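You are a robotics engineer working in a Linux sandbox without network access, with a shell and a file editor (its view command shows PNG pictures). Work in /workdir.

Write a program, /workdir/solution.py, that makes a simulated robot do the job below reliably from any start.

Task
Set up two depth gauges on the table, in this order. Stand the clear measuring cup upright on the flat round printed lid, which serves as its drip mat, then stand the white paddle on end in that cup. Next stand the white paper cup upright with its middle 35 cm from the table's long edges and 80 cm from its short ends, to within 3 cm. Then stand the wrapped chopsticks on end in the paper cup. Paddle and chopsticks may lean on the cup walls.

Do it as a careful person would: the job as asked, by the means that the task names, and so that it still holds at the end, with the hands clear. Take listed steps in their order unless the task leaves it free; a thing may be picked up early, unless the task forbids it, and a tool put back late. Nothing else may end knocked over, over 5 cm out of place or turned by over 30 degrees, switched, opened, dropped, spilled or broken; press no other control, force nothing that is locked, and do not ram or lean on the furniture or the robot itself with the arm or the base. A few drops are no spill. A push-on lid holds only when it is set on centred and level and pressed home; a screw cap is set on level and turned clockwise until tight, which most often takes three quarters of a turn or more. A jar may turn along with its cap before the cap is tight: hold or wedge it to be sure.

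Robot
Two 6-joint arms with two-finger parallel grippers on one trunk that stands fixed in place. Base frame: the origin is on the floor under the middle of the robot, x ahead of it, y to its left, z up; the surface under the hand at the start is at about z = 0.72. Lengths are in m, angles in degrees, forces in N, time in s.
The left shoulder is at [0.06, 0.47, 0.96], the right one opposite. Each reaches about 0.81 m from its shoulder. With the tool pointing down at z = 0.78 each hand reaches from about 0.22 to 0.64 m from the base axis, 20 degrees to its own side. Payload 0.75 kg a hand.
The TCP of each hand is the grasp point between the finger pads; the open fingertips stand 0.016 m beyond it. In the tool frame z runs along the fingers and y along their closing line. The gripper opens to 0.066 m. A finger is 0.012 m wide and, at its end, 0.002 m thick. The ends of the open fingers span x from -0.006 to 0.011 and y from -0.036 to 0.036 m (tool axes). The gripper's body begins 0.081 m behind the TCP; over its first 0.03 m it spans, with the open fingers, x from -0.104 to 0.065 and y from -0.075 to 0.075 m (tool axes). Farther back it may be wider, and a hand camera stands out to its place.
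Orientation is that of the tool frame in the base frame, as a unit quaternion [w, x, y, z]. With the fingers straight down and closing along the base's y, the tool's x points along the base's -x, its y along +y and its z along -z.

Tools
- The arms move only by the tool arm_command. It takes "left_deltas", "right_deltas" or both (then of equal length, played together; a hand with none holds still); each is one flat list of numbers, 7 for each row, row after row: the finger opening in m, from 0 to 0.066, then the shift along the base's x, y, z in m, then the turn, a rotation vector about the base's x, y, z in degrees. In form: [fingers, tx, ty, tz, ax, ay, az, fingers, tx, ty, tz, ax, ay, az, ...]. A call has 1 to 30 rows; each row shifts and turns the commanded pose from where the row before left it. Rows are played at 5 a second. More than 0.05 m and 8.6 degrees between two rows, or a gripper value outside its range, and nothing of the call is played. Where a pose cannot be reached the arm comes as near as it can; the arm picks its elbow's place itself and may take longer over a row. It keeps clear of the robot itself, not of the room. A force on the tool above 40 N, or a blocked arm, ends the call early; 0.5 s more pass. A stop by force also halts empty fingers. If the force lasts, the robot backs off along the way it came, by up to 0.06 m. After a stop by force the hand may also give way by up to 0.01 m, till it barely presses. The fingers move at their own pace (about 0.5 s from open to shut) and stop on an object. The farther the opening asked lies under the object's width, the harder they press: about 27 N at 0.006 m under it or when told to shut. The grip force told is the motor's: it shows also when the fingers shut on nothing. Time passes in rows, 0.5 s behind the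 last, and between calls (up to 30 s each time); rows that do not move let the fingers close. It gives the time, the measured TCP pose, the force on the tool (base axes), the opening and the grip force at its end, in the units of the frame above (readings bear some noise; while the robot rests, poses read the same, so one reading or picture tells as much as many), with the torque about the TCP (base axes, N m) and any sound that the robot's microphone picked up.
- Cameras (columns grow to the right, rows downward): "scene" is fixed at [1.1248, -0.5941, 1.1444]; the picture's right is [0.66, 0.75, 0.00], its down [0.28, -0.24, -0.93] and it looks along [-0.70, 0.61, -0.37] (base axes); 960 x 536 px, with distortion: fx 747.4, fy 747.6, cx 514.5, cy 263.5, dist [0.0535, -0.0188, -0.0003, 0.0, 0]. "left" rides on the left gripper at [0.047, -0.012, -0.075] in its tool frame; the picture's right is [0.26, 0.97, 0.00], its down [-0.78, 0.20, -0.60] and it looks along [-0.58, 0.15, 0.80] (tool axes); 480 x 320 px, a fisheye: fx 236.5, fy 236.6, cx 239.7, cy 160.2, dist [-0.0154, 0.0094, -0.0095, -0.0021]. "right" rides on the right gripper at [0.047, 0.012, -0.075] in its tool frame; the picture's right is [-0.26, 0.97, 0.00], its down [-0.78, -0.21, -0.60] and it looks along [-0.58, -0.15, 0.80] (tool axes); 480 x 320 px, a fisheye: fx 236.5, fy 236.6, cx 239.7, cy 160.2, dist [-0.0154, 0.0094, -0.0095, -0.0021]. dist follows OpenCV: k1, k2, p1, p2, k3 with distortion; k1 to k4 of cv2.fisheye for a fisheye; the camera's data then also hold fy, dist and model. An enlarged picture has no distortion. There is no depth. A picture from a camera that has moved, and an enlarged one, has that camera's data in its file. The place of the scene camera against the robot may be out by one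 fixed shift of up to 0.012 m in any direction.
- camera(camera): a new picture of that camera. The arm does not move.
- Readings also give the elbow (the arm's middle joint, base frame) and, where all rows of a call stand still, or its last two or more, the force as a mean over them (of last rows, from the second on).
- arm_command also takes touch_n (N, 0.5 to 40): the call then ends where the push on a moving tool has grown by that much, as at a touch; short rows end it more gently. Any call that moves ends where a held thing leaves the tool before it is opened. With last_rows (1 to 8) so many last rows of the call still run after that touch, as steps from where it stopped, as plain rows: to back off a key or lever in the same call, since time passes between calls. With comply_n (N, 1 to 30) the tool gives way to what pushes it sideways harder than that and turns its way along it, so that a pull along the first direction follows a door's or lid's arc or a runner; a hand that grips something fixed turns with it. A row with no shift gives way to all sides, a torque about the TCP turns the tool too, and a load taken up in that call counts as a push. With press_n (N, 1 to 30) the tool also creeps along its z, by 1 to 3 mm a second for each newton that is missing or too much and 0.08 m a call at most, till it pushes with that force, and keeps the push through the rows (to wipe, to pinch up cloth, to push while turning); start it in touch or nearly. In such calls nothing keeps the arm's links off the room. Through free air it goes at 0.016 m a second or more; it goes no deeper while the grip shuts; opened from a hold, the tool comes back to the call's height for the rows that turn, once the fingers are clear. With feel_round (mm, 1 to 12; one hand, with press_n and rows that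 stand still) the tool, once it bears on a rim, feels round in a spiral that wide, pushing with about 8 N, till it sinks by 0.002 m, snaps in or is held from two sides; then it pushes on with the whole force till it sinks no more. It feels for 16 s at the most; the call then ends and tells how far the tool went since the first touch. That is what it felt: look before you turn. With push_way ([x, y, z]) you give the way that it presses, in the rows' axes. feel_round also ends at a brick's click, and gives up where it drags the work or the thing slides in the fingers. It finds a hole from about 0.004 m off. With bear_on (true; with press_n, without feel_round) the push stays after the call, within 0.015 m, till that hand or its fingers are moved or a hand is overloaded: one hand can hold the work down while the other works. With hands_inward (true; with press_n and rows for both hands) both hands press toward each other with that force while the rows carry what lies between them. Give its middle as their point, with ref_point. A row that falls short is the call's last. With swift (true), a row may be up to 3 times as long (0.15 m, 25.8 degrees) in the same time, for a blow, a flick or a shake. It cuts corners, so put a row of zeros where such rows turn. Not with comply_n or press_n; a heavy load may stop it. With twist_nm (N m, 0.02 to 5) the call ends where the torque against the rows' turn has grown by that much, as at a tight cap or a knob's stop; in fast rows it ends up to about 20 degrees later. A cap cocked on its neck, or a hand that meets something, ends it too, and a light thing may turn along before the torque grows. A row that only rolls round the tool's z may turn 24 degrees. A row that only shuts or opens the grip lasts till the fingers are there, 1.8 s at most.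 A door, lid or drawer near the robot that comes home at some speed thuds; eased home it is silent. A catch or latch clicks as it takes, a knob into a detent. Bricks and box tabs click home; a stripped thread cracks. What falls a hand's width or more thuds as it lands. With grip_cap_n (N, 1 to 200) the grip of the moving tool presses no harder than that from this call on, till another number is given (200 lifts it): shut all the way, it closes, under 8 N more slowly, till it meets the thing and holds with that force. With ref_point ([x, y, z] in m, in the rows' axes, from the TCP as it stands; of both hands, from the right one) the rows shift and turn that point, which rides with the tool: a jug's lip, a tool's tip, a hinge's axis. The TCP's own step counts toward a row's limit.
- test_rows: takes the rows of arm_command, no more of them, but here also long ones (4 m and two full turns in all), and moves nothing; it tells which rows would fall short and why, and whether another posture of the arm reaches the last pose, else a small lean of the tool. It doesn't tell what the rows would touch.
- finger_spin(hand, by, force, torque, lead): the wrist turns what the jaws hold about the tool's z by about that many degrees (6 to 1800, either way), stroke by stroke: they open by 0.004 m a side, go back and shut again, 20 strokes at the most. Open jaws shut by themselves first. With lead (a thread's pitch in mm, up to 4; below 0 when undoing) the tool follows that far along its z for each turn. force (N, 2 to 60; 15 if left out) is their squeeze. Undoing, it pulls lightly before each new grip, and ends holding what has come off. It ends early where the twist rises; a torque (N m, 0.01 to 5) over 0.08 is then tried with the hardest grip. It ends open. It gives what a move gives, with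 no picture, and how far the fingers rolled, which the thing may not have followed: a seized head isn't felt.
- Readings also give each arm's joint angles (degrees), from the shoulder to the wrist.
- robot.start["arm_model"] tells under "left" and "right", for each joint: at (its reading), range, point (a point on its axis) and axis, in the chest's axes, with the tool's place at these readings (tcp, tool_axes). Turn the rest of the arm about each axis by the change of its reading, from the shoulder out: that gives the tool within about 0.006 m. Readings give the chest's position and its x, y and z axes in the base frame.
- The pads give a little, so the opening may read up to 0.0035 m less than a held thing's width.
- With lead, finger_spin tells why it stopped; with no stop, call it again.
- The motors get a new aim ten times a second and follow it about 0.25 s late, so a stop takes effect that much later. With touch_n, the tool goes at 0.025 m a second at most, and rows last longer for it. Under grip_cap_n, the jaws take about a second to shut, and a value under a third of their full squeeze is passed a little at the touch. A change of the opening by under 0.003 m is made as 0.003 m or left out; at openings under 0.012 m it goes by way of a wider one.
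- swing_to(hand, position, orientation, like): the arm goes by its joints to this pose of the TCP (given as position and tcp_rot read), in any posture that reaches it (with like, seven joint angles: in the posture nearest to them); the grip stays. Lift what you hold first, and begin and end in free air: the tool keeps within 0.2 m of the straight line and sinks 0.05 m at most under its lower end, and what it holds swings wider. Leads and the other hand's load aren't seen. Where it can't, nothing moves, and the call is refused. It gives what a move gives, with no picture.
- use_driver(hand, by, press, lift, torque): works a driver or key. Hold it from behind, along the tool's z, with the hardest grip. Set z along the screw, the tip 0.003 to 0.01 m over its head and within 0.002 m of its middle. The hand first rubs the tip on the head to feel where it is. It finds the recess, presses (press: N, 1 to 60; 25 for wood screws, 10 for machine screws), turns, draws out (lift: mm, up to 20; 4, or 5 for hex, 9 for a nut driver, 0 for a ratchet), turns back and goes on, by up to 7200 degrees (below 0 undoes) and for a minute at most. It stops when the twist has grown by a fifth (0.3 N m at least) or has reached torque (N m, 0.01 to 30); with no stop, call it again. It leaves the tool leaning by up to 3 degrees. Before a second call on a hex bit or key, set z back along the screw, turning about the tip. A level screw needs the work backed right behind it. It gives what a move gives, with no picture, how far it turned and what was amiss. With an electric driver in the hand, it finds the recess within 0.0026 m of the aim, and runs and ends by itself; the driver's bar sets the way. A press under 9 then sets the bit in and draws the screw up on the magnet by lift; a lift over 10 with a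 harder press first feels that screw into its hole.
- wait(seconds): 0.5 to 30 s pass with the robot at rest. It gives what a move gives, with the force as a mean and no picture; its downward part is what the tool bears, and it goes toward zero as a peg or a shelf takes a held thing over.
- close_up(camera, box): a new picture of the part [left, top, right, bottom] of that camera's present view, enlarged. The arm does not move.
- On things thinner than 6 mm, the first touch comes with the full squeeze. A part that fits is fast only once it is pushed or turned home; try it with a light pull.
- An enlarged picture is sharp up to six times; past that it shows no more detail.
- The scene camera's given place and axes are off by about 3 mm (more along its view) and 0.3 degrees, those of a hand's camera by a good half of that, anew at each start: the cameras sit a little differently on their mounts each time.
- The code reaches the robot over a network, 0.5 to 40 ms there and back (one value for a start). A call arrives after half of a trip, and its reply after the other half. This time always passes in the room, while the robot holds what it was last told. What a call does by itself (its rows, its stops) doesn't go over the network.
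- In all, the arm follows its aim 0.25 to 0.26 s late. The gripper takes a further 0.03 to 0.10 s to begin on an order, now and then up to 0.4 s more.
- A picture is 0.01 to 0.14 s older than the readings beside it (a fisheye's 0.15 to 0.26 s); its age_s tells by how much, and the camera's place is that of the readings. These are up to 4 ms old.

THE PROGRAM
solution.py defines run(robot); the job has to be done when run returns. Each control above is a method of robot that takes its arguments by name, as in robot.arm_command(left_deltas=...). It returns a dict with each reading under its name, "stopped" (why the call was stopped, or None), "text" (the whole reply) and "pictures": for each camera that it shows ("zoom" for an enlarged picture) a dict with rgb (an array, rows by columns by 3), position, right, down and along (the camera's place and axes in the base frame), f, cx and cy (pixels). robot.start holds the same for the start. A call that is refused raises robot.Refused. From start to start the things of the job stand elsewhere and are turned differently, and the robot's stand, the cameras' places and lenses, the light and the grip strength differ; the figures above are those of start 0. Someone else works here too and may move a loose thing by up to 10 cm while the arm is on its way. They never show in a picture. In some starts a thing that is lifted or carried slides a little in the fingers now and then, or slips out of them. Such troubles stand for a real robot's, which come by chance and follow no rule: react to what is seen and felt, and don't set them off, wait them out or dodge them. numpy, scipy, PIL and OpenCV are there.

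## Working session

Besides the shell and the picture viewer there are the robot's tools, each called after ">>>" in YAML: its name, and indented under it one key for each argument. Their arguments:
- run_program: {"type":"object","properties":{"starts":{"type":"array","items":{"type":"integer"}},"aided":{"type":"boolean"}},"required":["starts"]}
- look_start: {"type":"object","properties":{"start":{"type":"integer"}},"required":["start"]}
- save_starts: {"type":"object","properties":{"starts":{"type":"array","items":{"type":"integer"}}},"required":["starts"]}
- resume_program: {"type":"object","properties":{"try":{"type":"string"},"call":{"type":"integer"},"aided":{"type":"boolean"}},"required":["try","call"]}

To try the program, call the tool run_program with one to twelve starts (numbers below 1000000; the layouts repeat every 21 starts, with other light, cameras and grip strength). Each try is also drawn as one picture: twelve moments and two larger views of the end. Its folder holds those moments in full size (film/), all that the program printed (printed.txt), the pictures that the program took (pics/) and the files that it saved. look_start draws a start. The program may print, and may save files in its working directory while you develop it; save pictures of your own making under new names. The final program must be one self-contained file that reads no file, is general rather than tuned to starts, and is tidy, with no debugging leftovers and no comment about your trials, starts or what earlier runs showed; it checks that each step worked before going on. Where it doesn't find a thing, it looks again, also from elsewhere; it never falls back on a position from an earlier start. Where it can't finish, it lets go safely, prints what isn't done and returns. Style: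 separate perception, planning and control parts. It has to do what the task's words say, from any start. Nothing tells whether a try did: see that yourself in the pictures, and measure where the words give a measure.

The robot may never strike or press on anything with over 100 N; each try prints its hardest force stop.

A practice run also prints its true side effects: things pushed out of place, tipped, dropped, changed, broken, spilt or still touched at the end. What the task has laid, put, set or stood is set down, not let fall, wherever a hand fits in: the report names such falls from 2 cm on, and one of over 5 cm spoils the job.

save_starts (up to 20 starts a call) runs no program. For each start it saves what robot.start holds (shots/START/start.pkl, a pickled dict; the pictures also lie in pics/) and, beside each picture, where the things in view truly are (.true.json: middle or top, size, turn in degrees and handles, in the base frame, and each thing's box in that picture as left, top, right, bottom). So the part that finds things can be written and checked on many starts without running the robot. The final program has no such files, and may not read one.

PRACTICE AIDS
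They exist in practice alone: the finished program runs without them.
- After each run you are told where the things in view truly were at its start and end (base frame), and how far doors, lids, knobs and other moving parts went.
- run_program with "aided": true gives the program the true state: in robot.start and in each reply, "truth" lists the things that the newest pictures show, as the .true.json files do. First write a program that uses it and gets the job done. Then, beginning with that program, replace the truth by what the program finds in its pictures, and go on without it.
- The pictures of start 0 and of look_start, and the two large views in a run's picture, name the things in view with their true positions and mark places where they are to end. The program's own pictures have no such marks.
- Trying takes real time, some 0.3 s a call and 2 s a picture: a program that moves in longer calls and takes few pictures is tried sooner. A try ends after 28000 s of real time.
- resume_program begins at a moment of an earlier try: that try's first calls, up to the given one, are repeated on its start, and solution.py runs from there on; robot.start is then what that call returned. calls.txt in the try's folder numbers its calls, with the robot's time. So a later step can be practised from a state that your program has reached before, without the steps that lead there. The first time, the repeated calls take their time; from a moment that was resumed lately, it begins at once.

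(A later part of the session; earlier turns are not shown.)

```bash
cd /workdir && cat parts/f_eyes.py parts/h_arm.py
```

```text
# ======================================================================================
# Perception: looking
# ======================================================================================

class Eyes:
    """Takes pictures and keeps the belief in line with them."""
    FINEST = 1400       # pixels a metre; the outlines are no truer than that
    SUPPORT = 0.6

    def __init__(self, robot, belief):
        self.robot, self.belief = robot, belief
        self.lenses = {name: Picture(name, data) for name, data in robot.start["pictures"].items()}
        self.mounts = {side: np.linalg.inv(belief.hand(side)) @ self.lenses[side].pose
                       for side in SIDES}
        belief.assume(TABLE, shift(0.52, 0, TABLE_Z), scatter([0.07, 0.1, 0], [0, 0, 3]))

    def overview(self, camera):
        """A whole picture; one from a hand also tells where the table's edges are."""
        picture = Picture(camera, self.robot.camera(camera=camera)["pictures"][camera])
        if camera in SIDES:
            expected, spread, slopes = self.belief.expect(picture, TABLE)
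            fit = Fit(picture, TABLE, expected, spread, guesses=2500)
            if fit.seen > 0.08 and fit.support > 0.7 and fit.surprise < 25:
                self.belief.absorb(fit, slopes)
        return picture

    def close_up(self, camera, thing):
        """An enlarged picture of where a thing is believed to be, if that is in view."""
        lens = self.lenses[camera]
        eye = lens.pose if camera == "scene" else self.belief.hand(camera) @ self.mounts[camera]
        points = moved(np.linalg.inv(eye) @ self.belief.pose(thing), thing.body)
        pixels, distance = lens.project(points), length(points).mean()
        inside = lens.cells(pixels)[1]
        if inside.mean() < 0.4:
            return None
        margin = 0.035 * lens.focal / distance
        box = np.clip([pixels[inside].min(0) - margin, pixels[inside].max(0) + margin], 0, lens.size)
        reply = self.robot.close_up(camera=camera, box=box.astype(int).ravel().tolist())
        return Picture(camera, reply["pictures"]["zoom"], self.FINEST * distance)

    def look(self, things, cameras):
        """Measure things afresh with each camera. Gives those that no camera has seen."""
        unseen = set(things)
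        for camera in cameras:
            picture = self.overview(camera)
            known = sorted(filter(self.belief.knows, THINGS), key=lambda thing: thing in things)
            for thing in known:
                if self.measure(picture, thing) or (
                        thing in things and self.measure(self.close_up(camera, thing), thing)):
                    unseen.discard(thing)
        return [thing for thing in things if thing in unseen]

    def measure(self, picture, thing):
        """Fit a thing near where it is believed to be. Tells whether it is there."""
        if picture is None:
            return False
        expected, spread, slopes = self.belief.expect(picture, thing)
        if picture.cells(picture.project(moved(expected, thing.body)))[1].mean() < 0.25:
            return False
        play = self.play(thing)
        fit = Fit(picture, thing, expected, spread + play, self._covered(picture, thing))
        if fit.seen < 0.3 or fit.support < self.SUPPORT or fit.surprise > 25:
            return False
        if fit.surprise_under(spread) > 20:
            self.belief.loosen(thing, play)
        self.belief.absorb(fit, slopes)
        return True

    def play(self, thing):
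        """How a thing may have shifted unnoticed, as a covariance."""
        if self.belief.holder[thing]:
            grasp = self.belief.grasp(thing)
            if thing.is_round:
                return (scatter([0.004, 0.0007, 0.004], [1.5, 6, 1.5], grasp)
                        + scatter([0, 0, 0], [0, 0, 10], shift(*grasp[:3, 3])))
            return scatter([0.01, 0.0007, 0.003], [4, 10, 1.5], shift(grasp[X, 3]))
        if thing.is_round:
            return scatter([0.007, 0.007, 0.0005], [0, 0, 0])
        upward = self.belief.pose(thing)[Z, X]
        if abs(upward) > 0.5:
            return scatter([0.003, 0.006, 0.006], [20, 8, 8], shift(-np.sign(upward) * thing.half_length))
        return scatter([0.015, 0.007, 0.0005], [0, 0, 4])

    def search(self, things, camera):
        """Look for things all over the table. Gives those that are still missing."""
        picture = self.overview(camera)
        return [thing for thing in things if not self._find(picture, thing)]

    def _find(self, picture, thing):
        belief = self.belief
        belief.forget(thing)
        taken = [belief.pose(other)[:2, 3] for other in filter(belief.knows, THINGS)
                 if {other, thing} != {LID, MEASURING_CUP}]
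        found = scan_table(picture, belief.camera(picture), belief.pose(TABLE), thing)
        for _, pose in [(score, pose) for score, pose in found if score > 0.15 and all(
                length(pose[:2, 3] - place) > 0.04 for place in taken)][:3]:
            belief.assume(thing, shift(*pose[:2, 3], TABLE_Z) @ turn(Z, heading(pose[:3, X])),
                          scatter([0.06, 0.06, 0.001], [0, 0, 0 if thing.is_round else 15]))
            closer = self.close_up(picture.camera, thing) or picture
            expected, _, slopes = belief.expect(closer, thing)
            spread = self.play(thing) + scatter([0, 0, 0.004], [1, 1, 0])
            fit = Fit(closer, thing, expected, spread, self._covered(closer, thing))
            if fit.seen > 0.6 and fit.support > self.SUPPORT and closer.tint(thing, fit.pose) > 0.3:
                belief.absorb(fit, slopes)
                return True
        belief.forget(thing)
        return False

    def _covered(self, picture, thing):
        """Where cups are in front of a thing, or round it."""
        view = np.linalg.inv(self.belief.camera(picture))
        distance = length((view @ self.belief.pose(thing))[:3, 3])
        covered = np.zeros(picture.rgb.shape[:2], np.uint8)
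        for cup in filter(self.belief.knows, set(CUPS) - {thing}):
            points = moved(view @ self.belief.pose(cup), cup.body)
            if length(points).min() < distance + 0.03 and points[:, Z].min() > 0:
                cv2.fillConvexPoly(covered, cv2.convexHull(np.int32(picture.project(points))), 1)
        return covered > 0


# ======================================================================================
# Control
# ======================================================================================

class Arm:
    """Plays joint paths on a soft arm whose joints trail their command by some play."""
    OPEN = 0.066
    BRISK, GENTLE = 0.032, 0.012    # metres a row
    PLAY = np.array([0.17, 1.0, 0.33, 0.25, 0.25, 0.3]) * DEG

    def __init__(self, robot, belief, side):
        self.robot, self.belief, self.side = robot, belief, side
        self.linkage = belief.linkages[side]
        self.lead = np.zeros(6)
        self.opening = self.width = self.OPEN

    def follow(self, waypoints, pace):
        """Go through joint waypoints, taking up a joint's play wherever it turns round."""
        start = self.belief.joints[self.side]
        aims = [start + self.lead]
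        for here, there in zip([start, *waypoints], waypoints):
            moving = np.abs(there - here) > 0.06 * DEG
            self.lead = np.where(moving, np.sign(there - here) * self.PLAY, self.lead)
            aims += [here + self.lead, there + self.lead]
        self._send(self._rows(np.array(aims), pace))
        end = self.belief.joints[self.side]
        self.lead = np.where(np.abs(end - start) > 0.5 * DEG, self.lead,
                             np.clip(aims[-1] - end, -self.PLAY, self.PLAY))

    def set_fingers(self, opening, **options):
        self.opening = opening
        self._send(np.zeros((2, 6)), **options)

    def _rows(self, aims, pace):
        """Shifts and turns that lead through the joint aims, easing in and out."""
        fine = np.vstack([np.linspace(a, b, 12) for a, b in zip(aims, aims[1:])])
        steps = self._steps(fine)
        sizes = np.max([length(steps[:, :3]), 0.25 * length(steps[:, 3:]),
                        0.22 * np.abs(np.diff(fine, axis=0)).max(1)], axis=0)
        covered = np.r_[0, np.cumsum(sizes)]
        count = int(covered[-1] / pace) + 3
        speeds = np.minimum(3, 1 + np.minimum(np.arange(count), np.arange(count)[::-1]))
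        marks = np.r_[0, np.cumsum(speeds)] / speeds.sum() * covered[-1]
        return self._steps(np.transpose([np.interp(marks, covered, joint) for joint in fine.T]))

    def _steps(self, joints):
        poses = self.linkage.tcp(joints)
        turns = Rotation.from_matrix(poses[1:, :3, :3] @ np.swapaxes(poses[:-1, :3, :3], 1, 2))
        return np.c_[np.diff(poses[:, :3, 3], axis=0), turns.as_rotvec()]

    def _send(self, steps, **options):
        """Play the steps and a last still row, so that pictures show the arm at rest."""
        steps = np.vstack([steps, np.zeros(6)])
        rows = np.c_[np.full(len(steps), self.opening), steps[:, :3], steps[:, 3:] / DEG]
        for first in range(0, len(rows), 30):
            deltas = {f"{self.side}_deltas": rows[first:first + 30].ravel().tolist()}
            try:
                reply = self.robot.arm_command(**deltas, **options)
            except self.robot.Refused as refusal:
                raise Setback(f"a move was refused: {refusal}") from refusal
            self.belief.note_readings(reply)
            self.width = reply[f"{self.side}_gripper_width"]
            if reply["stopped"]:
                self.lead = np.zeros(6)
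                if "left the tool" in reply["stopped"]:
                    self.belief.forget(self.belief.load(self.side))
                raise Setback(f"the {self.side} arm stopped: {reply['stopped']}")
```

```bash
cd /workdir && cat parts/g_plan.py
```

```text
# ======================================================================================
# Planning: where things may be held, and where they may be put
# ======================================================================================

FINGERTIP = 0.016   # beyond the TCP
HOVER = 0.06        # of an empty hand over its grasp
CARRY = 0.03        # of a held thing over what it is lifted from or put on
CUP_FLOOR = 0.004

# TCP poses in a thing's frame as the fingers come down (reach) and once shut (hold).
Grasps = namedtuple("Grasps", "reach hold cost")
# Poses of a thing in the frame of the base that is to bear it, and the way down to them.
Seats = namedtuple("Seats", "base poses cost descent")
Move = namedtuple("Move", "side thing reach hold seats")


def rim_grasps(cup):
    """The cups are too wide for the gripper, so it pinches their wall."""
    azimuth, flip, tilt = grid(np.arange(0, 360, 15), [0, 180], np.arange(-45, 46, 15))
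    z = cup.height - 0.008
    hold = (turn(Z, azimuth * DEG) @ shift(y=cup.radius_at(z) - 0.001, z=z) @ turn(X, -cup.slope)
            @ turn(Z, flip * DEG) @ turn(Y, np.pi - tilt * DEG))
    return Grasps(hold, hold, (tilt / 40) ** 2)


def stick_grasps(stations, tilts, best_tilt):
    """Fingertip grasps across a lying stick, at stations (x, facing, cost). Fingers that
    come down askew turn the stick into line as they shut, which adds to the reach."""
    station, tilt, skew, roll = grid(range(len(stations)), tilts, [0, -12, 12, -24, 24], [0, -7, 7])
    x, facing, cost = np.array(stations)[station].T
    place = shift(x=x) @ turn(Z, facing * DEG)
    fingers = (shift(z=0.006 * np.abs(np.sin(tilt * DEG))) @ turn(Y, np.pi - tilt * DEG)
               @ shift(z=-FINGERTIP))
    return Grasps(place @ turn(Z, skew * DEG) @ turn(X, roll * DEG) @ fingers, place @ fingers,
                  cost + ((tilt - best_tilt) / 30) ** 2 + np.abs(skew) / 10 + np.abs(roll) / 3)


def standing_grasps(thing):
    """Grasps by which a thing can be stood up. A stick points into the hand camera's view."""
    if thing.is_round:
        return rim_grasps(thing)
    x = thing.half_length - 0.03
    stations = [(-x, 0, 0)] + ([(x, 180, 1)] if thing is CHOPSTICKS else [])
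    return stick_grasps(stations, np.arange(0, 41, 10), best_tilt=20)


def shifting_grasps(thing):
    """Grasps by which a thing can be put elsewhere on the table."""
    if thing.is_round:
        return rim_grasps(thing)
    stations = [(x, facing, (x / 0.08) ** 2) for x in (0.01, -0.04, -0.09) for facing in (0, 180)]
    return stick_grasps(stations, np.arange(-45, 46, 15), best_tilt=0)


def cup_seats(base):
    poses = shift(z=base.height) @ turn(Z, np.arange(0, 360, 15) * DEG)
    return Seats(base, poses, np.zeros(len(poses)), CARRY)


def stick_seats(stick, cup):
    """A stick is let go leaning almost on the rim, so that it cannot knock the cup over."""
    azimuth, face, end = grid(np.arange(0, 360, 10), [0, 180], [0, 180][:1 + (stick is CHOPSTICKS)])
    foot = np.sqrt((cup.foot - 0.002) ** 2 - stick.half_width ** 2) * 0.6
    lean = np.arctan2(foot + cup.top - 0.015, cup.height - CUP_FLOOR)
    poses = (turn(Z, azimuth * DEG) @ shift(x=-foot, z=CUP_FLOOR + stick.height * np.sin(lean) / 2)
             @ turn(Y, lean) @ turn(Z, face * DEG) @ turn(Y, np.pi / 2)
             @ shift(x=-stick.half_length, z=-stick.height / 2) @ turn(Z, end * DEG))
    return Seats(cup, poses, np.zeros(len(poses)), cup.height + CARRY - CUP_FLOOR)


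# ======================================================================================
# Planning: postures, paths and the choice of a move
# ======================================================================================

def corners(box):
    return np.transpose(grid(*np.transpose(box)))


def gap(points, box):
    """The least distance of points from a box, which is given by two corners."""
    low, high = np.float32(box)
    outside = np.maximum(np.maximum(low - points, points - high), 0)
    return np.sqrt(np.einsum("...i,...i", outside, outside).min(-1, initial=1))


class Planner:
    """Chooses among grasps, seats and paths by their cost; what can't be done costs inf."""
    FINGERS = [((-0.008, -0.028, -0.02), (0.012, 0.028, 0.016)),
               ((-0.02, -0.05, -0.081), (0.025, 0.05, -0.02))]
    HAND = [((-0.025, -0.075, -0.14), (0.065, 0.075, -0.075)),
            ((-0.104, -0.035, -0.15), (0.0, 0.035, -0.081)),
            ((-0.04, -0.04, -0.23), (0.04, 0.04, -0.14))]
    FOREARM = ((-0.035, -0.035, 0.0), (0.035, 0.035, 0.3))
    ROBOT_BODY = [((-0.2, -0.6, 0.77), (0.16, 0.6, 0.84)),
                  ((-0.15, -0.04, 0.84), (0.03, 0.04, 2.0)),
                  ((0.0, 0.4, 0.84), (0.13, 0.54, 1.0)),
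                  ((0.0, -0.54, 0.84), (0.13, -0.4, 1.0))]
    LEAST_ROOM = 0.008
    RELAY_COST = 2.5

    def __init__(self, belief):
        self.belief = belief

    # -- postures ----------------------------------------------------------------------

    def strain(self, side, joints):
        """The cost of postures by their nearness to limits and singularities."""
        linkage = self.belief.linkages[side]
        low, high = linkage.limits + [[2 * DEG], [-2 * DEG]]
        low[2], low[4], high[4] = linkage.crank + 18 * DEG, 12 * DEG, 108 * DEG
        margin = np.nan_to_num(np.minimum(joints - low, high - joints), nan=-1)
        cost = (1.5 * np.exp(-np.abs(margin) / (6 * DEG)).sum(-1)
                + (joints[..., 3] / (130 * DEG)) ** 2 + (joints[..., 5] / (250 * DEG)) ** 2)
        return np.where(margin.min(-1) > 0, cost, np.inf)

    def room(self, side, joints, handled=None):
        """The least gap round the arm and its load. A thing that is being handled is no
        obstacle, and the fingers may then touch the table."""
        belief, load = self.belief, self.belief.load(side)
        hand = belief.hand(side, joints)
        points = self._things_but(handled or load)
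        if not handled:
            points = np.vstack([points, self._arm_points(other_side(side))])
        points = points[length(points - belief.linkages[side].base) < 0.95]
        near = np.float32(moved(np.linalg.inv(hand), points))
        gaps = [gap(near, box) for box in self.FINGERS + self.HAND]
        elbow = belief.linkages[side].frames(joints)[1]
        gaps.append(gap(moved(np.linalg.inv(elbow), points), self.FOREARM))
        own = [corners(box) for box in self.HAND + ([] if handled else self.FINGERS)]
        if load and not handled:
            grasp = belief.grasp(load)
            gaps.append(gap(moved(grasp, near), (load.body.min(0), load.body.max(0))))
            own.append(moved(np.linalg.inv(grasp), load.body))
        own = np.float32(moved(hand, np.vstack(own)))
        gaps += [gap(own, box) for box in self.ROBOT_BODY] + [own[..., Z].min(-1) - TABLE_Z]
        return np.min(gaps, axis=0)

    def _things_but(self, *spared):
        """Points all over the loose things whose place is known."""
        return np.vstack([np.empty((0, 3))] + [
            moved(self.belief.pose(thing), thing.body) for thing in THINGS
            if self.belief.knows(thing) and thing not in spared])

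    def _arm_points(self, side):
        _, elbow, wrist, tcp = self.belief.linkages[side].frames(self.belief.joints[side])
        return np.vstack([np.linspace(elbow[:3, 3], wrist[:3, 3], 6)]
                         + [moved(tcp, corners(box)) for box in self.FINGERS + self.HAND])

    def _effort(self, side, thing, poses, rise):
        """The cost of handling a thing at TCP poses, coming straight down on them."""
        joints = self.belief.joints_for(side, poses)
        above = self.belief.joints_for(side, shift(z=max(rise, HOVER)) @ poses)
        cost = (self.strain(side, joints) + self.strain(side, above)) / 2
        able = np.isfinite(cost)
        room = self.room(side, joints[able], thing) - self.LEAST_ROOM
        swing = np.abs(joints - above)[able].max(-1)
        cost[able] += np.where(room > 0, 3 * np.exp(-np.abs(room) / 0.012), np.inf) + swing ** 2
        return cost

    # -- paths -------------------------------------------------------------------------

    def posture(self, side, pose):
        joints = self.belief.joints_for(side, pose)
        if not np.isfinite(self.strain(side, joints)).all():
            raise Setback(f"the {side} hand does not reach there")
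        return joints

    def line(self, side, pose):
        """Joint waypoints that take the TCP straight to a pose."""
        start = self.belief.hand(side)
        step = step_between(start, pose)
        shares = np.linspace(0, 1, 2 + int(length(step[:3]) / 0.02))[1:, None]
        return self.posture(side, start @ nudge(shares * step))

    def route(self, side, pose, tries=160):
        """Joint waypoints of a short, clear way to a pose; a load is not raised needlessly."""
        belief, load = self.belief, self.belief.load(side)
        start, goal = belief.joints[side], self.posture(side, pose)
        random = np.random.default_rng(0)
        shares = np.sort(np.clip(random.uniform(-0.2, 1.2, (tries, 2, 1)), 0, 1), axis=1)
        detours = (random.normal([0, 0, 1], 1, (tries, 1, 3)) + random.normal(0, 0.3, (tries, 2, 3)))
        detours *= np.linspace(0, 0.4, tries)[:, None, None] ** 2
        vias = belief.joints_for(side, shift(*np.moveaxis(detours, -1, 0))
                                 @ belief.hand(side, start + shares * (goal - start)))
        ways = np.array([[start, *via, goal] for via in [(start, goal), *vias[
            np.isfinite(self.strain(side, vias)).all(1)]]])
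        legs = np.diff(ways, axis=1)
        samples = ways[:, :-1, None] + legs[:, :, None] * np.linspace(0, 1, 14)[:, None]
        room = self.room(side, samples)
        burden = 1 + 30 * np.exp(-room / 0.012)
        if load:
            lowest = moved(belief.hand(side, samples) @ np.linalg.inv(belief.grasp(load)), load.body)
            burden += 20 * (lowest[..., Z].min(-1) - TABLE_Z)
        cost = np.sum(burden.mean(-1) * length(legs * [1, 1, 0.7, 0.3, 0.4, 0.2]), axis=1)
        needed = min(0.015, 0.8 * room[0, 0, 0], 0.8 * room[0, -1, -1])
        cost[room.min((1, 2)) < needed] = np.inf
        if not np.isfinite(cost.min()):
            raise Setback(f"there is no clear way for the {side} hand")
        return ways[cost.argmin(), 1:]

    # -- moves -------------------------------------------------------------------------

    def final_seats(self, thing, base):
        """Where a thing is to end. A stick leans away from the work that is yet to come."""
        if thing.is_round:
            return cup_seats(base)
        seats = stick_seats(thing, base)
        if base is not PAPER_CUP:
            tops = (self.belief.pose(base) @ seats.poses @ shift(x=-thing.half_length))[:, :2, 3]
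            for place in filter(self.belief.knows, (TABLE, PAPER_CUP)):
                seats.cost[:] += 5 * np.exp(-(length(tops - self.belief.pose(place)[:2, 3]) / 0.14) ** 2)
        return seats

    def free_seats(self, thing, around):
        """Free places on the table near a point."""
        table = self.belief.pose(TABLE)
        offsets = np.linspace(-0.16, 0.16, 5)
        x, y, yaw = grid(around[X] + offsets, around[Y] + offsets, np.arange(0, 360, 30) * DEG)
        poses = shift(x, y, TABLE_Z) @ turn(Z, yaw)
        room = gap(moved(np.linalg.inv(poses), self._things_but(thing)),
                   (thing.body.min(0), thing.body.max(0)))
        poses = np.linalg.inv(table) @ poses
        inside = TABLE.half_size - np.abs(moved(poses, thing.body)[..., :2])
        free = (room > 0.03) & (inside.min((1, 2)) > 0.05)
        return Seats(TABLE, poses[free], 2 * np.exp(-room[free] / 0.04), CARRY)

    def _seat_costs(self, side, thing, seats, holds):
        """A row for each seat and a column for each hold."""
        poses = (self.belief.pose(seats.base) @ seats.poses)[:, None] @ holds
        return self._effort(side, thing, poses, seats.descent) + seats.cost[:, None]

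    def _move_costs(self, side, thing, origins, grasps, seats):
        """A row for each pose that the thing comes from and a column for each grasp."""
        cost = self._effort(side, thing, origins[:, None] @ grasps.reach, HOVER) + grasps.cost
        useful = np.isfinite(cost).any(0)
        holds, which = np.unique(grasps.hold[useful], axis=0, return_inverse=True)
        cost[:, useful] += self._seat_costs(side, thing, seats, holds).min(0, initial=np.inf)[which]
        return cost

    def _best_move(self, thing, grasps, seats):
        origin = self.belief.pose(thing)[None]
        cost = np.vstack([self._move_costs(side, thing, origin, grasps, seats) for side in SIDES])
        side, grasp = np.unravel_index(cost.argmin(), cost.shape)
        return cost.min(), Move(SIDES[side], thing, grasps.reach[grasp], grasps.hold[grasp], seats)

    def next_move(self, thing, base):
        """The move that seats a thing on its base or, where that is awkward or out of
        reach, the one that lays it where either hand can take it on from."""
        grasps, seats = standing_grasps(thing), self.final_seats(thing, base)
        cost, move = self._best_move(thing, grasps, seats)
        if cost > 1.5 * self.RELAY_COST:
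            table = self.belief.pose(TABLE)
            relays = self.free_seats(thing, around=(0.42, 0.0))
            plain = Grasps(*(part[np.isclose(grasps.reach, grasps.hold).all((1, 2))] for part in grasps))
            relays.cost[:] += np.min([self._move_costs(side, thing, table @ relays.poses, plain, seats)
                                      for side in SIDES], axis=(0, 2))
            good = np.argsort(relays.cost)[:100]
            relays = relays._replace(poses=relays.poses[good], cost=relays.cost[good] + self.RELAY_COST)
            cost, move = min((cost, move), self._best_move(thing, shifting_grasps(thing), relays),
                             key=lambda option: option[0])
        if not np.isfinite(cost):
            raise Setback(f"neither hand can bring the {thing.name} to the {base.name}")
        return move

    def best_seat(self, side, seats):
        """The seat that suits the way a thing really lies in the hand."""
        thing = self.belief.load(side)
        grasp = self.belief.grasp(thing)
        cost = self._seat_costs(side, thing, seats, grasp[None])[:, 0]
        joints = self.belief.joints_for(side, self.belief.pose(seats.base) @ seats.poses @ grasp)
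        cost += 0.3 * np.nan_to_num(length(joints - self.belief.joints[side]))
        if not np.isfinite(cost).any():
            raise Setback(f"the {thing.name} can't be brought to the {seats.base.name} as it is held")
        return seats.poses[cost.argmin()]
```

```bash
cd /workdir && cat parts/i_job.py; cat dev/logwrap.py
```

```text
# ======================================================================================
# The job
# ======================================================================================

class Job:
    """Puts each thing on its base, checking by sight and starting over after a setback."""
    STEPS = ((MEASURING_CUP, LID), (PADDLE, MEASURING_CUP), (PAPER_CUP, TABLE), (CHOPSTICKS, PAPER_CUP))
    ATTEMPTS = 8
    # Places of the left hand (x, y, z, turn) that overlook the table; it rests at the first.
    LOOKOUTS = ((0.33, 0.55, 1.03, 0), (0.36, 0.40, 1.0, -50), (0.42, 0.62, 0.98, 40),
                (0.30, 0.22, 1.03, -20), (0.45, 0.30, 1.0, -110))

    def __init__(self, robot):
        self.belief = Belief(robot.start)
        self.eyes = Eyes(robot, self.belief)
        self.planner = Planner(self.belief)
        self.arms = {side: Arm(robot, self.belief, side) for side in SIDES}

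    # -- steps -------------------------------------------------------------------------

    def run(self):
        self.survey()
        for thing, base in self.STEPS:
            if not self.do_step(thing, base):
                break
        for side in SIDES:
            self.overlook(side)
        self.locate(THINGS)
        for thing, base in self.STEPS:
            if not self.is_seated(thing, base):
                print(f"Not done: the {thing.name} and the {base.name}.")

    def do_step(self, thing, base):
        for _ in range(self.ATTEMPTS):
            try:
                self.locate(THINGS)
                if self.is_seated(thing, base):
                    return True
                if not (self.belief.knows(thing) and self.belief.knows(base)):
                    return False
                move = self.planner.next_move(thing, base)
                self.pick(move)
                self.place(move.side, move.seats)
            except Setback as setback:
                print(f"Setback: {setback}")
                self.free_hands()
        return False

    def is_seated(self, thing, base):
        if not (self.belief.knows(thing) and self.belief.knows(base)):
            return False
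        pose = np.linalg.inv(self.belief.pose(base)) @ self.belief.pose(thing)
        if thing.is_round:
            return length(pose[:2, 3]) < 0.015 and pose[Z, Z] > np.cos(10 * DEG)
        low, high = sorted(moved(pose, np.outer([-1, 1], [thing.half_length, 0, 0])),
                           key=lambda end: end[Z])
        return length(low) < base.top and high[Z] > base.height

    # -- looking -----------------------------------------------------------------------

    def survey(self):
        """See the table's edges from several sides, which also shows the arms' errors."""
        for lookout in (2, 1, 0):
            for side in SIDES:
                self.overlook(side, lookout)
                self.eyes.overview(side)

    def locate(self, things):
        """Make sure of where things are; search for those that are not where they were."""
        missing = list(things)
        for camera in ("scene", *SIDES):
            if any(map(self.belief.knows, missing)):
                missing = self.eyes.look(missing, [camera])
        for camera in ("scene", *SIDES):
            if missing:
                missing = self.eyes.search(missing, camera)
        for lookout in reversed(range(len(self.LOOKOUTS))):
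            for side in SIDES:
                if missing and not self.belief.load(side):
                    self.overlook(side, lookout)
                    missing = self.eyes.search(missing, side)

    def confirm(self, side, *things):
        unseen = self.eyes.look([thing for thing in things if thing is not TABLE], [side, "scene"])
        if unseen:
            raise Setback(f"the {unseen[0].name} can't be seen at the expected place")

    # -- moving ------------------------------------------------------------------------

    def overlook(self, side, lookout=0):
        x, y, z, yaw = self.LOOKOUTS[lookout]
        mirror = 1 if side == "left" else -1
        self.travel(side, shift(x, y * mirror, z) @ turn(Z, yaw * mirror * DEG) @ turn(Y, np.pi))

    def travel(self, side, pose):
        self.arms[side].follow(self.planner.route(side, pose), Arm.BRISK)

    def glide(self, side, pose, corrections=0):
        """Go straight to a pose, and make up for how far off it the arm comes to rest."""
        for _ in range(1 + corrections):
            self.arms[side].follow(self.planner.line(side, pose), Arm.GENTLE)
            error = step_between(self.belief.hand(side), pose)
            if length(error[:3]) < 0.0015 and length(error[3:]) < 0.6 * DEG:
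                break

    def rise(self, side, height):
        self.glide(side, shift(z=height) @ self.belief.hand(side))

    def touch_down(self, side, pose):
        """Sink in small steps until the fingertips rest on the table."""
        for _ in range(5):
            height = self.belief.hand(side)[Z, 3]
            self.glide(side, shift(z=height - 0.003 - pose[Z, 3]) @ pose)
            if height - self.belief.hand(side)[Z, 3] < 0.0015 and height < pose[Z, 3] + 0.003:
                break

    # -- handling ----------------------------------------------------------------------

    def pick(self, move):
        side, thing, arm, belief = move.side, move.thing, self.arms[move.side], self.belief

        def aim(height):
            return shift(z=height) @ belief.pose(thing) @ move.reach

        self.overlook(other_side(side))
        arm.opening = Arm.OPEN
        self.travel(side, aim(HOVER))
        self.confirm(side, thing)
        self.glide(side, aim(0.035 if thing.is_round else 0.02), corrections=1)
        self.confirm(side, thing)
        arm.set_fingers(self.opening_for(thing))
        self.glide(side, aim(0 if thing.is_round else 0.003), corrections=2)
        if not thing.is_round:
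            self.touch_down(side, aim(0))
        arm.set_fingers(0)
        if not thing.is_round and abs(arm.width - thing.handle_width) > 0.005:
            raise Setback(f"the fingers have missed the {thing.name}")
        belief.assume(thing, belief.hand(side) @ np.linalg.inv(move.hold), 0, holder=side)
        belief.loosen(thing, self.eyes.play(thing))
        self.rise(side, CARRY)
        self.confirm(side, thing)

    def place(self, side, seats):
        belief, arm, thing = self.belief, self.arms[side], self.belief.load(side)
        seat = self.planner.best_seat(side, seats)

        def aim(height):
            return shift(z=height) @ belief.pose(seats.base) @ seat @ belief.grasp(thing)

        self.travel(side, aim(seats.descent))
        for height in (seats.descent - 0.015, 0):
            belief.loosen(thing, 0.1 * self.eyes.play(thing))
            self.confirm(side, thing, seats.base)
            self.glide(side, aim(height), corrections=1)
        belief.assume(thing, belief.pose(thing), scatter([0.001] * 3, [1, 1, 0]))
        belief.loosen(thing, self.eyes.play(thing))
        arm.set_fingers(self.opening_for(thing))
        self.rise(side, max(HOVER, seats.descent))
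        arm.set_fingers(Arm.OPEN)
        self.confirm(side, thing)

    @staticmethod
    def opening_for(thing):
        return 0.028 if thing.is_round else 0.044

    def free_hands(self):
        for side in SIDES:
            if self.belief.load(side):
                around = self.belief.pose(self.belief.load(side))[:2, 3]
                self.place(side, self.planner.free_seats(self.belief.load(side), around))
            elif self.arms[side].opening < Arm.OPEN:
                self.arms[side].set_fingers(0.03)
                self.rise(side, HOVER)
                self.arms[side].set_fingers(Arm.OPEN)


def run(robot):
    Job(robot).run()


# ---- development only ----
import pickle as _pk, time as _time, traceback as _tb
_LOG=[]; _TXT=[]; _NOW={'t':0,'truth':{}, 'n':0}
_NAMES={'measuring cup':MEASURING_CUP,'paper cup':PAPER_CUP,'moulded cup lid':LID,'mixing paddle':PADDLE,'wrapped chopsticks':CHOPSTICKS,'first drawing table':TABLE}
_MM=np.array([1000]*3+[1/DEG]*3)
def _f(v,d=1): return '['+' '.join('%.*f'%(d,x) for x in np.ravel(v))+']'
def _say(*a): _TXT.append('%6.1f #%d '%(_NOW['t'],_NOW['n'])+' '.join(map(str,a)))
def _pack(r):
    r=dict(r); r['pictures']={c:{**d,'rgb':cv2.imencode('.png',np.asarray(d['rgb']))[1]} for c,d in r.get('pictures',{}).items()}; return r
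class _Rec:
    def __init__(s,robot): s._r=robot; s.start=robot.start; s.Refused=robot.Refused; s._note('start',{},robot.start)
    def _note(s,n,kw,r):
        _LOG.append((n,kw,_pack(r))); _NOW['t']=r.get('t',_NOW['t']); _NOW['n']=len(_LOG)-1
        for t in r.get('truth',[]):
            if t['name'] in _NAMES: _NOW['truth'][_NAMES[t['name']]]=t
        if r.get('stopped') or r.get('heard'): _say('!!!',r.get('stopped'),r.get('heard'))
    def __getattr__(s,n):
        def call(**kw):
            r=getattr(s._r,n)(**kw); s._note(n,kw,r); return r
        return call
def _err(B,th):
    t=_NOW['truth'].get(th)
    if not B.knows(th): return ''
    P=B.pose(th); c=(P@shift(z=th.height/2))[:3,3]
    o='at '+_f(c,3)
    if th is not TABLE and not th.is_round: o+=' yaw %.0f elev %.1f'%(heading(P[:3,0])/DEG,np.arcsin(P[2,0])/DEG)
    if t: o+=' err '+_f((c-t.get('centre',t.get('top')))*1000)+' tilt %.1f/%s'%(np.arccos(min(1,P[2,2]))/DEG,t.get('tilt'))
    return o
_FITS=[]
def _wrap(cls,name,after=None,before=None):
    f=getattr(cls,name)
    def g(*a,**k):
        if before: before(*a,**k)
        t=_time.process_time(); r=f(*a,**k); _NOW['dt']=_time.process_time()-t
        if after: after(r,*a,**k)
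        return r
    setattr(cls,name,g)
def _pic(r,s,camera,data,finest_focal=np.inf): s.n=_NOW['n']; s.finest=finest_focal
_wrap(Picture,'__init__',_pic)
def _fit(r,s,picture,thing,expected,spread,covered=False,guesses=1000):
    if guesses<=200: return
    s.thing=thing; _NOW['fit']=s
    _FITS.append(dict(n=picture.n,cam=picture.camera,finest=picture.finest,thing=thing.name,expected=expected,spread=spread,covered=np.packbits(s.hidden),pose=s.pose,seen=s.seen,support=s.support,surprise=s.surprise,ok=False,held=_NOW['job'].belief.holder.get(thing)))
    _say('   fit%d %s%s %-6s seen %.2f sup %.2f sur %.0f tint %.2f'%(len(_FITS)-1,picture.camera[0],'w' if picture.lens else 'z',thing.name[:6],s.seen,s.support,s.surprise,0 if thing is TABLE else picture.tint(thing,s.pose)),_f(s.step*_MM,0))
_wrap(Fit,'__init__',_fit)
def _abs(r,B,fit,slopes): _FITS[-1]['ok']=True; _TXT[-1]+=' OK '+_err(B,fit.thing)+(' sd '+_f(B.doubt(TABLE)[:2]*1000,0) if fit.thing is TABLE else '')
_wrap(Belief,'absorb',_abs)
def _loo(r,B,th,sp):
    if _tb.extract_stack()[-3].name=='measure': _TXT[-1]+=' LOOSE'
_wrap(Belief,'loosen',_loo)
def _fol(r,A,w,pace):
    B=A.belief; q=B.joints[A.side]; H=B.hand(A.side); G=B.hand(A.side,w[-1]); last=_LOG[-1][2]
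    _say(' move',A.side[0],'to',_f(G[:3,3],3),'q',_f(q/DEG,0),'off',_f((H[:3,3]-G[:3,3])*1000),'%.1fdeg'%(length(step_between(G,H)[3:])/DEG),'F',_f(last.get(A.side+'_contact_force',[0]),0),'w %.4f'%A.width)
_wrap(Arm,'follow',_fol)
_wrap(Arm,'set_fingers',lambda r,A,o,**k:_say(' fingers',A.side[0],o,'->',A.width,_LOG[-1][2].get(A.side+'_grip_force')))
def _nm(m,P,thing,base):
    T=P.belief.pose(thing)@m.reach
    _say('PLAN',m.side,thing.name,'->',m.seats.base.name,'(relay)' if len(m.seats.poses)==100 else '','hold',_f(m.hold[:3,3],3),'z',_f(T[:3,2],2),'skew',_f(step_between(m.hold,m.reach)[3:]/DEG,0),'%.1fs'%_NOW['dt'])
_wrap(Planner,'next_move',_nm)
for _n in ('do_step','pick','place','locate','free_hands'): _wrap(Job,_n,before=lambda *a,_n=_n,**k:_say(_n.upper()))
_wrap(Eyes,'search',lambda r,E,th,c:_say('SEARCH',c,[t.name for t in th],'missing',[t.name for t in r],'%.1fs'%_NOW['dt']))
_wrap(Job,'__init__',lambda r,J,robot:_NOW.update(job=J))
_print=print
def print(*a): _say('PRINT',*a); _print('%.0f'%_NOW['t'],*a)
_run=run
def run(robot):
    try: _run(_Rec(robot))
    except Exception: print(_tb.format_exc()[-900:])
    finally:
        B=_NOW['job'].belief
        for th in (TABLE,*THINGS): _say('END',th.name,_err(B,th))
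        for s in SIDES: _say(s,'offset',_f(B.mean[B.at[s,'offset']]/DEG),'base',_f(B.mean[B.at[s,'base']]*1000),'mount',_f(B.mean[B.at[s,'mount']]*_MM))
        _say('scene',_f(B.mean[B.at['scene']]*_MM),'cpu %.0f'%_time.process_time())
        open('trace.txt','w').write('\n'.join(_TXT)+'\n'); _pk.dump(_FITS,open('fits.pkl','wb')); _pk.dump(_LOG,open('log.pkl','wb'))
```

```bash
cd /workdir && ls runs runs/007_start0; grep -v " fit" runs/007_start0/trace.txt | cut -c1-170 | sed -n 1,140p
```

```text
runs:
003_start0
004_start0
004_start6
005_start0
005_start6
005_start7
006_start6
006_start7
007_start0
007_start6

runs/007_start0:
calls.txt
film
film.png
fits.pkl
log.pkl
pics
printed.txt
solution.py
trace.txt
   5.8 #1  move l to [0.420 0.620 0.980] q [23 7 95 -1 78 -16] off [-1.8 0.4 4.0] 1.1deg F [16 6 3] w 0.0659
   9.6 #3  move r to [0.420 -0.620 0.980] q [-23 8 96 0 76 17] off [-1.3 -2.1 -4.1] 0.4deg F [-14 6 -3] w 0.0659
  14.1 #5  move l to [0.360 0.400 1.000] q [-12 -7 109 -3 79 39] off [0.2 0.8 2.5] 1.6deg F [14 -2 2] w 0.0659
  18.6 #7  move r to [0.360 -0.400 1.000] q [14 -10 113 -2 74 -39] off [0.6 2.8 3.1] 1.0deg F [15 2 4] w 0.0659
  21.9 #9  move l to [0.330 0.550 1.030] q [16 -14 111 -0 82 17] off [1.5 -0.1 0.8] 1.2deg F [12 3 2] w 0.0659
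  25.3 #11  move r to [0.330 -0.550 1.030] q [-16 -16 113 -4 80 -17] off [-0.4 0.6 0.7] 0.9deg F [11 -2 -0] w 0.0659
  25.3 #12 DO_STEP
  25.3 #12 LOCATE
  25.3 #18 SEARCH scene ['paper cup', 'measuring cup', 'lid', 'paddle', 'chopsticks'] missing [] 8.5s
  25.3 #18 PLAN right measuring cup -> lid  hold [0.010 -0.036 0.082] z [0.01 0.08 -1.00] skew [-0 0 -0] 0.2s
  25.3 #18 PICK
  36.4 #19  move l to [0.330 0.550 1.030] q [16 -14 112 -2 82 19] off [1.3 -1.5 -0.6] 0.2deg F [12 2 4] w 0.0659
  40.5 #20  move r to [0.591 -0.409 0.863] q [6 39 71 1 66 10] off [-1.9 1.0 -6.2] 0.4deg F [-14 -2 3] w 0.0659
  44.1 #23  move r to [0.585 -0.406 0.838] q [6 39 74 1 63 11] off [-1.1 -1.1 -0.5] 0.6deg F [3 0 5] w 0.0659
  45.4 #24  move r to [0.585 -0.406 0.838] q [6 39 74 1 63 10] off [-1.0 0.3 -3.3] 0.5deg F [-0 -0 6] w 0.0659
  48.9 #27  fingers r 0.028 -> 0.0282 0.0
  50.9 #28  move r to [0.585 -0.408 0.803] q [6 42 76 1 59 10] off [-2.2 -0.7 1.4] 0.2deg F [4 0 6] w 0.0282
  52.2 #29  move r to [0.585 -0.408 0.803] q [6 42 75 1 58 10] off [0.8 -1.4 -1.5] 0.4deg F [-16 -2 4] w 0.0282
  53.7 #30  move r to [0.585 -0.408 0.803] q [6 42 75 1 59 10] off [1.0 -0.5 -0.2] 0.2deg F [16 1 -5] w 0.0282
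  55.1 #31  fingers r 0 -> 0.0022 27.0
  56.8 #32  move r to [0.586 -0.407 0.833] q [6 40 74 1 63 11] off [-3.4 -1.7 -6.7] 0.9deg F [1 -1 -10] w 0.0022
  56.8 #34 PLACE
  62.2 #35  move r to [0.515 -0.222 0.839] q [29 37 77 -1 62 14] off [1.6 -3.6 -0.5] 0.6deg F [8 4 2] w 0.0019
  66.0 #39  move r to [0.517 -0.221 0.827] q [29 37 79 -1 57 14] off [0.0 1.4 2.9] 0.6deg F [5 3 4] w 0.0019
  67.3 #40  move r to [0.517 -0.221 0.827] q [29 37 79 -1 57 13] off [-0.4 0.1 2.0] 0.2deg F [1 1 2] w 0.0019
  71.8 #44  move r to [0.519 -0.221 0.812] q [30 39 80 -1 55 12] off [-0.2 -0.4 1.7] 0.5deg F [2 1 5] w 0.0019
  73.1 #45  move r to [0.519 -0.221 0.812] q [29 39 80 -1 55 13] off [-0.0 0.0 -0.8] 0.5deg F [-15 -9 2] w 0.0019
  74.4 #46  fingers r 0.028 -> 0.0278 0.1
  77.0 #47  move r to [0.519 -0.220 0.871] q [29 35 76 -2 63 13] off [1.1 -0.6 -6.5] 0.8deg F [1 1 -9] w 0.0278
  78.3 #48  fingers r 0.066 -> 0.0659 0.1
  78.3 #50 LOCATE
  78.3 #51 DO_STEP
  78.3 #51 LOCATE
  78.3 #52 PLAN left paddle -> table  hold [0.014 -0.000 0.017] z [0.15 0.21 -0.97] skew [0 0 0] 0.1s
  78.3 #52 PICK
  87.4 #53  move r to [0.330 -0.549 1.029] q [-16 -18 112 -3 82 -18] off [2.4 2.7 14.6] 1.7deg F [12 -3 2] w 0.0659
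  91.9 #54  move l to [0.596 0.305 0.796] q [-23 53 61 15 65 -82] off [-5.7 2.2 -12.3] 2.1deg F [-20 9 4] w 0.0659
  95.8 #57  move l to [0.596 0.307 0.756] q [-22 55 61 15 61 -83] off [-0.4 -0.0 1.0] 0.4deg F [4 -2 5] w 0.0659
  99.3 #60  fingers l 0.044 -> 0.0442 0.0
 100.8 #61  move l to [0.596 0.307 0.739] q [-22 57 61 15 59 -82] off [-0.1 -0.1 2.0] 0.7deg F [-22 9 6] w 0.0438
 102.1 #62  move l to [0.596 0.307 0.739] q [-22 57 61 15 60 -83] off [-0.3 -0.2 2.0] 0.2deg F [-20 8 6] w 0.0442
 103.5 #63  move l to [0.596 0.307 0.739] q [-22 57 61 15 60 -83] off [-0.0 -0.3 1.9] 0.2deg F [-5 1 9] w 0.0432
 104.8 #64  move l to [0.596 0.307 0.738] q [-22 57 61 16 59 -83] off [0.2 -0.4 2.8] 0.3deg F [-7 1 15] w 0.0432
 106.1 #65  move l to [0.596 0.307 0.737] q [-22 57 61 15 59 -83] off [1.2 -1.1 3.2] 0.4deg F [-18 5 18] w 0.0451
 107.5 #66  move l to [0.596 0.307 0.738] q [-22 57 60 15 59 -83] off [1.5 -1.0 2.9] 0.2deg F [-23 8 20] w 0.0454
 108.8 #67  move l to [0.596 0.307 0.738] q [-22 57 60 15 59 -83] off [1.7 -1.0 2.9] 0.3deg F [6 -6 22] w 0.0458
 110.1 #68  move l to [0.596 0.307 0.737] q [-22 57 61 16 59 -83] off [1.4 -0.9 3.2] 0.6deg F [8 -7 23] w 0.0454
 110.9 #69 !!! stopped in row 1 (left hand): the force on the tool passed its limit at 46 N (the readings are from after the stop); the commanded pose is now the measured
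 110.9 #69 PRINT Setback: the left arm stopped: stopped in row 1 (left hand): the force on the tool passed its limit at 46 N (the readings are from after the stop); the c
 110.9 #69 FREE_HANDS
 112.0 #70  fingers l 0.03 -> 0.0298 0.2
 114.6 #71  move l to [0.597 0.306 0.801] q [-22 52 60 14 66 -81] off [-3.5 0.3 -8.2] 1.6deg F [-2 1 -8] w 0.0301
 115.9 #72  fingers l 0.066 -> 0.0659 0.0
 115.9 #72 LOCATE
 115.9 #73 PLAN left paddle -> table  hold [0.014 -0.000 0.017] z [0.15 0.21 -0.97] skew [0 0 0] 0.1s
 115.9 #73 PICK
 118.8 #74  move r to [0.330 -0.550 1.030] q [-16 -16 114 -3 80 -17] off [4.3 0.3 -4.4] 0.9deg F [-0 1 6] w 0.0659
 120.4 #75  move l to [0.595 0.307 0.796] q [-22 52 61 15 65 -82] off [0.1 0.1 -1.2] 0.5deg F [24 -10 -6] w 0.0659
 124.5 #78  move l to [0.595 0.307 0.756] q [-21 54 63 15 60 -82] off [-1.2 2.5 5.5] 0.5deg F [3 -2 5] w 0.0659
 125.8 #79  move l to [0.595 0.307 0.756] q [-22 56 61 15 61 -83] off [-0.3 0.0 -1.6] 0.6deg F [-15 7 5] w 0.0659
 129.1 #82  fingers l 0.044 -> 0.0442 0.1
 130.7 #83  move l to [0.595 0.308 0.739] q [-22 57 62 15 59 -83] off [0.3 -0.6 2.0] 0.4deg F [8 -4 7] w 0.0442
 132.0 #84  move l to [0.595 0.307 0.739] q [-22 57 61 16 59 -83] off [0.2 -0.8 2.1] 0.5deg F [-21 6 8] w 0.0442
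 133.3 #85  move l to [0.595 0.307 0.739] q [-22 57 61 16 59 -83] off [0.3 -0.6 2.0] 0.3deg F [-21 7 10] w 0.0442
 134.7 #86  move l to [0.595 0.307 0.738] q [-22 57 61 15 59 -83] off [0.4 -0.5 3.0] 0.2deg F [-19 5 13] w 0.0442
 136.0 #87  move l to [0.595 0.307 0.738] q [-22 57 61 15 59 -83] off [0.9 -0.9 2.8] 0.0deg F [-14 4 14] w 0.0442
 137.3 #88  move l to [0.595 0.307 0.737] q [-22 57 61 15 59 -83] off [1.0 -0.8 2.9] 0.1deg F [1 -4 20] w 0.0442
 138.7 #89  move l to [0.595 0.307 0.737] q [-22 57 61 15 59 -83] off [1.5 -1.0 3.0] 0.4deg F [6 -6 22] w 0.0454
 140.0 #90  move l to [0.595 0.307 0.737] q [-22 57 61 15 59 -83] off [0.8 -0.8 2.8] 0.5deg F [-20 4 22] w 0.0445
 141.3 #91  fingers l 0 -> 0.017 26.5
 143.5 #92  move l to [0.596 0.307 0.770] q [-21 56 62 15 61 -83] off [-9.1 5.0 -25.5] 2.2deg F [14 -6 -9] w 0.0170
 143.5 #94 PLACE
 150.3 #95  move l to [0.329 0.007 0.770] q [-60 43 83 7 42 -34] off [5.6 6.3 2.7] 1.9deg F [10 -17 -8] w 0.0170
 154.9 #98  move l to [0.328 0.006 0.755] q [-62 46 81 12 42 -40] off [1.6 -0.2 4.1] 0.5deg F [-6 15 4] w 0.0170
 156.2 #99  move l to [0.328 0.006 0.755] q [-63 46 81 11 41 -39] off [-1.8 -1.0 0.1] 0.5deg F [-5 9 5] w 0.0170
 160.5 #102  move l to [0.329 0.006 0.739] q [-62 48 80 12 40 -40] off [1.4 2.5 -1.1] 0.3deg F [-8 15 7] w 0.0170
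 161.8 #103  move l to [0.329 0.006 0.739] q [-62 48 80 12 40 -40] off [0.6 0.9 -1.1] 0.2deg F [-7 16 5] w 0.0170
 164.0 #104  fingers l 0.044 -> 0.0438 0.1
 166.5 #105  move l to [0.330 0.007 0.798] q [-63 42 79 10 47 -38] off [-2.9 -2.4 -4.1] 0.6deg F [-1 1 -8] w 0.0438
 167.8 #106  fingers l 0.066 -> 0.0659 0.0
 167.8 #108 LOCATE
 167.8 #109 PLAN right paddle -> measuring cup  hold [-0.083 0.000 0.017] z [-0.15 0.08 -0.99] skew [0 0 0] 0.0s
 167.8 #109 PICK
 177.6 #110  move l to [0.329 0.549 1.029] q [16 -15 109 -3 84 18] off [3.2 -7.8 15.4] 1.9deg F [11 2 3] w 0.0659
 183.9 #111  move r to [0.416 -0.043 0.797] q [48 53 59 8 69 -108] off [-3.1 -4.3 -7.5] 2.0deg F [-14 -16 4] w 0.0659
 188.2 #114  move r to [0.415 -0.043 0.756] q [49 56 59 6 63 -107] off [0.2 -0.9 -0.3] 0.3deg F [3 3 4] w 0.0659
 191.8 #117  fingers r 0.044 -> 0.0438 0.1
 193.3 #118  move r to [0.415 -0.043 0.740] q [49 58 59 6 62 -107] off [-0.5 1.3 0.5] 0.2deg F [-14 -16 6] w 0.0438
 194.7 #119  move r to [0.415 -0.043 0.737] q [49 58 59 7 62 -108] off [-0.3 0.3 0.5] 0.4deg F [10 13 8] w 0.0442
 196.0 #120  move r to [0.415 -0.043 0.734] q [49 58 59 7 61 -107] off [0.1 0.9 3.0] 0.3deg F [-18 -20 10] w 0.0448
 197.5 #121  fingers r 0 -> 0.017 27.1
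 199.4 #122  move r to [0.416 -0.042 0.767] q [49 56 59 6 64 -107] off [-3.2 -2.9 -12.7] 1.2deg F [10 12 -10] w 0.0170
 199.4 #124 PLACE
 206.2 #125  move r to [0.538 -0.224 1.036] q [48 35 61 -64 88 -85] off [8.4 8.0 4.2] 2.5deg F [-11 -10 -2] w 0.0170
 211.2 #128  move r to [0.536 -0.222 1.020] q [48 35 64 -60 86 -82] off [0.6 1.4 -0.4] 0.2deg F [17 20 -0] w 0.0170
 212.5 #129  move r to [0.536 -0.222 1.020] q [48 34 65 -60 86 -81] off [-1.0 -1.0 -0.4] 0.4deg F [16 20 0] w 0.0170
 218.4 #133  move r to [0.535 -0.222 0.920] q [48 37 79 -62 75 -66] off [-1.4 -4.8 6.1] 1.2deg F [0 2 4] w 0.0170
 219.7 #134  move r to [0.535 -0.222 0.920] q [48 39 77 -62 75 -68] off [-0.9 -0.4 0.4] 0.6deg F [-11 -14 3] w 0.0170
 221.1 #135  fingers r 0.044 -> 0.0438 0.1
 224.6 #136  move r to [0.534 -0.222 1.035] q [48 33 65 -60 85 -83] off [2.8 4.0 -6.7] 0.4deg F [2 2 -8] w 0.0438
 225.9 #137  fingers r 0.066 -> 0.0659 0.0
 225.9 #139 LOCATE
 225.9 #140 DO_STEP
 225.9 #140 LOCATE
 225.9 #141 PLAN right paper cup -> table  hold [-0.011 0.042 0.097] z [-0.01 -0.11 -0.99] skew [0 -0 -0] 0.2s
 225.9 #141 PICK
 233.5 #142  move l to [0.330 0.550 1.030] q [17 -13 111 -1 82 19] off [0.9 1.3 -4.2] 0.9deg F [-3 -1 1] w 0.0659
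 239.2 #143  move r to [0.282 -0.232 0.876] q [53 5 118 -7 61 60] off [-2.7 -3.9 15.0] 3.1deg F [8 10 -3] w 0.0659
 243.9 #146  move r to [0.281 -0.232 0.853] q [53 9 122 -8 52 60] off [0.1 -0.6 0.2] 0.2deg F [1 1 7] w 0.0659
 248.1 #149  fingers r 0.028 -> 0.0278 0.0
 249.8 #150  move r to [0.281 -0.232 0.818] q [54 14 123 -9 45 61] off [-1.6 -0.0 0.8] 0.4deg F [2 1 6] w 0.0278
 251.1 #151  move r to [0.281 -0.232 0.818] q [54 14 123 -9 45 60] off [-1.3 0.9 -0.9] 0.3deg F [-7 -8 4] w 0.0278
 252.7 #152  move r to [0.281 -0.232 0.818] q [53 14 123 -8 46 60] off [-0.7 -0.4 0.7] 0.7deg F [0 1 -10] w 0.0278
 254.0 #153  fingers r 0 -> 0.0019 27.2
 255.7 #154  move r to [0.281 -0.232 0.850] q [53 10 121 -8 51 59] off [1.2 0.9 -1.5] 0.2deg F [-1 1 -11] w 0.0019
 255.7 #156 PLACE
 263.7 #157  move r to [0.463 -0.057 0.847] q [49 50 53 -7 71 -64] off [-0.6 -1.9 -9.5] 3.2deg F [-10 -10 3] w 0.0019
 268.0 #160  move r to [0.462 -0.059 0.833] q [49 49 58 -8 65 -66] off [-0.6 0.3 -4.8] 0.2deg F [19 21 -5] w 0.0019
 269.3 #161  move r to [0.462 -0.059 0.833] q [49 49 58 -8 66 -66] off [0.5 -0.1 -1.0] 0.5deg F [-0 1 -9] w 0.0019
 273.3 #164  move r to [0.462 -0.057 0.818] q [50 49 58 -9 65 -63] off [0.8 0.7 6.5] 0.6deg F [-3 -5 4] w 0.0019
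 274.6 #165  move r to [0.462 -0.057 0.818] q [49 49 59 -8 64 -63] off [0.5 0.5 2.0] 0.9deg F [2 4 5] w 0.0019
 276.0 #166  fingers r 0.028 -> 0.0278 0.0
 278.7 #167  move r to [0.462 -0.058 0.878] q [49 47 52 -8 74 -64] off [0.8 1.7 -5.1] 1.2deg F [0 2 -8] w 0.0278
 280.0 #168  fingers r 0.066 -> 0.0659 0.0
 280.0 #170 LOCATE
 280.0 #173 DO_STEP
 280.0 #173 LOCATE
 280.0 #176 PLAN left chopsticks -> paper cup  hold [-0.078 0.000 0.017] z [-0.16 0.05 -0.98] skew [0 0 0] 0.0s
 280.0 #176 PICK
 291.9 #177  move r to [0.330 -0.550 1.029] q [-14 -17 112 -5 82 -15] off [3.5 2.3 13.7] 1.9deg F [13 -2 5] w 0.0659
 299.6 #179  move l to [0.369 0.088 0.796] q [-48 47 71 -8 74 154] off [-3.8 4.0 -6.0] 2.9deg F [-13 15 3] w 0.0659
 303.6 #183  move l to [0.368 0.088 0.756] q [-48 49 74 -7 65 153] off [-1.0 1.6 -0.6] 0.6deg F [1 -1 5] w 0.0659
 304.9 #184  move l to [0.368 0.088 0.756] q [-48 49 74 -8 65 152] off [-1.3 0.4 -0.5] 0.5deg F [-11 11 3] w 0.0659
 308.6 #188  fingers l 0.044 -> 0.0438 0.0
 310.1 #189  move l to [0.368 0.088 0.739] q [-48 51 73 -8 64 153] off [1.0 0.6 1.3] 0.5deg F [-13 12 5] w 0.0438
 311.4 #190  move l to [0.368 0.088 0.739] q [-48 51 74 -8 63 152] off [1.6 -0.6 1.0] 0.8deg F [-7 10 4] w 0.0438
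 312.8 #191  move l to [0.368 0.088 0.739] q [-49 51 73 -8 64 152] off [-1.0 -0.6 0.4] 0.2deg F [-10 13 5] w 0.0438
 314.1 #192  move l to [0.368 0.088 0.737] q [-48 51 73 -8 64 153] off [-1.1 -0.6 3.1] 0.4deg F [-12 13 10] w 0.0442
 315.4 #193  move l to [0.368 0.088 0.737] q [-48 51 73 -8 64 152] off [-0.9 -0.9 2.9] 0.5deg F [-18 20 16] w 0.0448
 316.8 #194  move l to [0.368 0.088 0.737] q [-48 51 73 -8 64 152] off [-0.8 -1.0 2.9] 0.5deg F [-0 -2 21] w 0.0448
```

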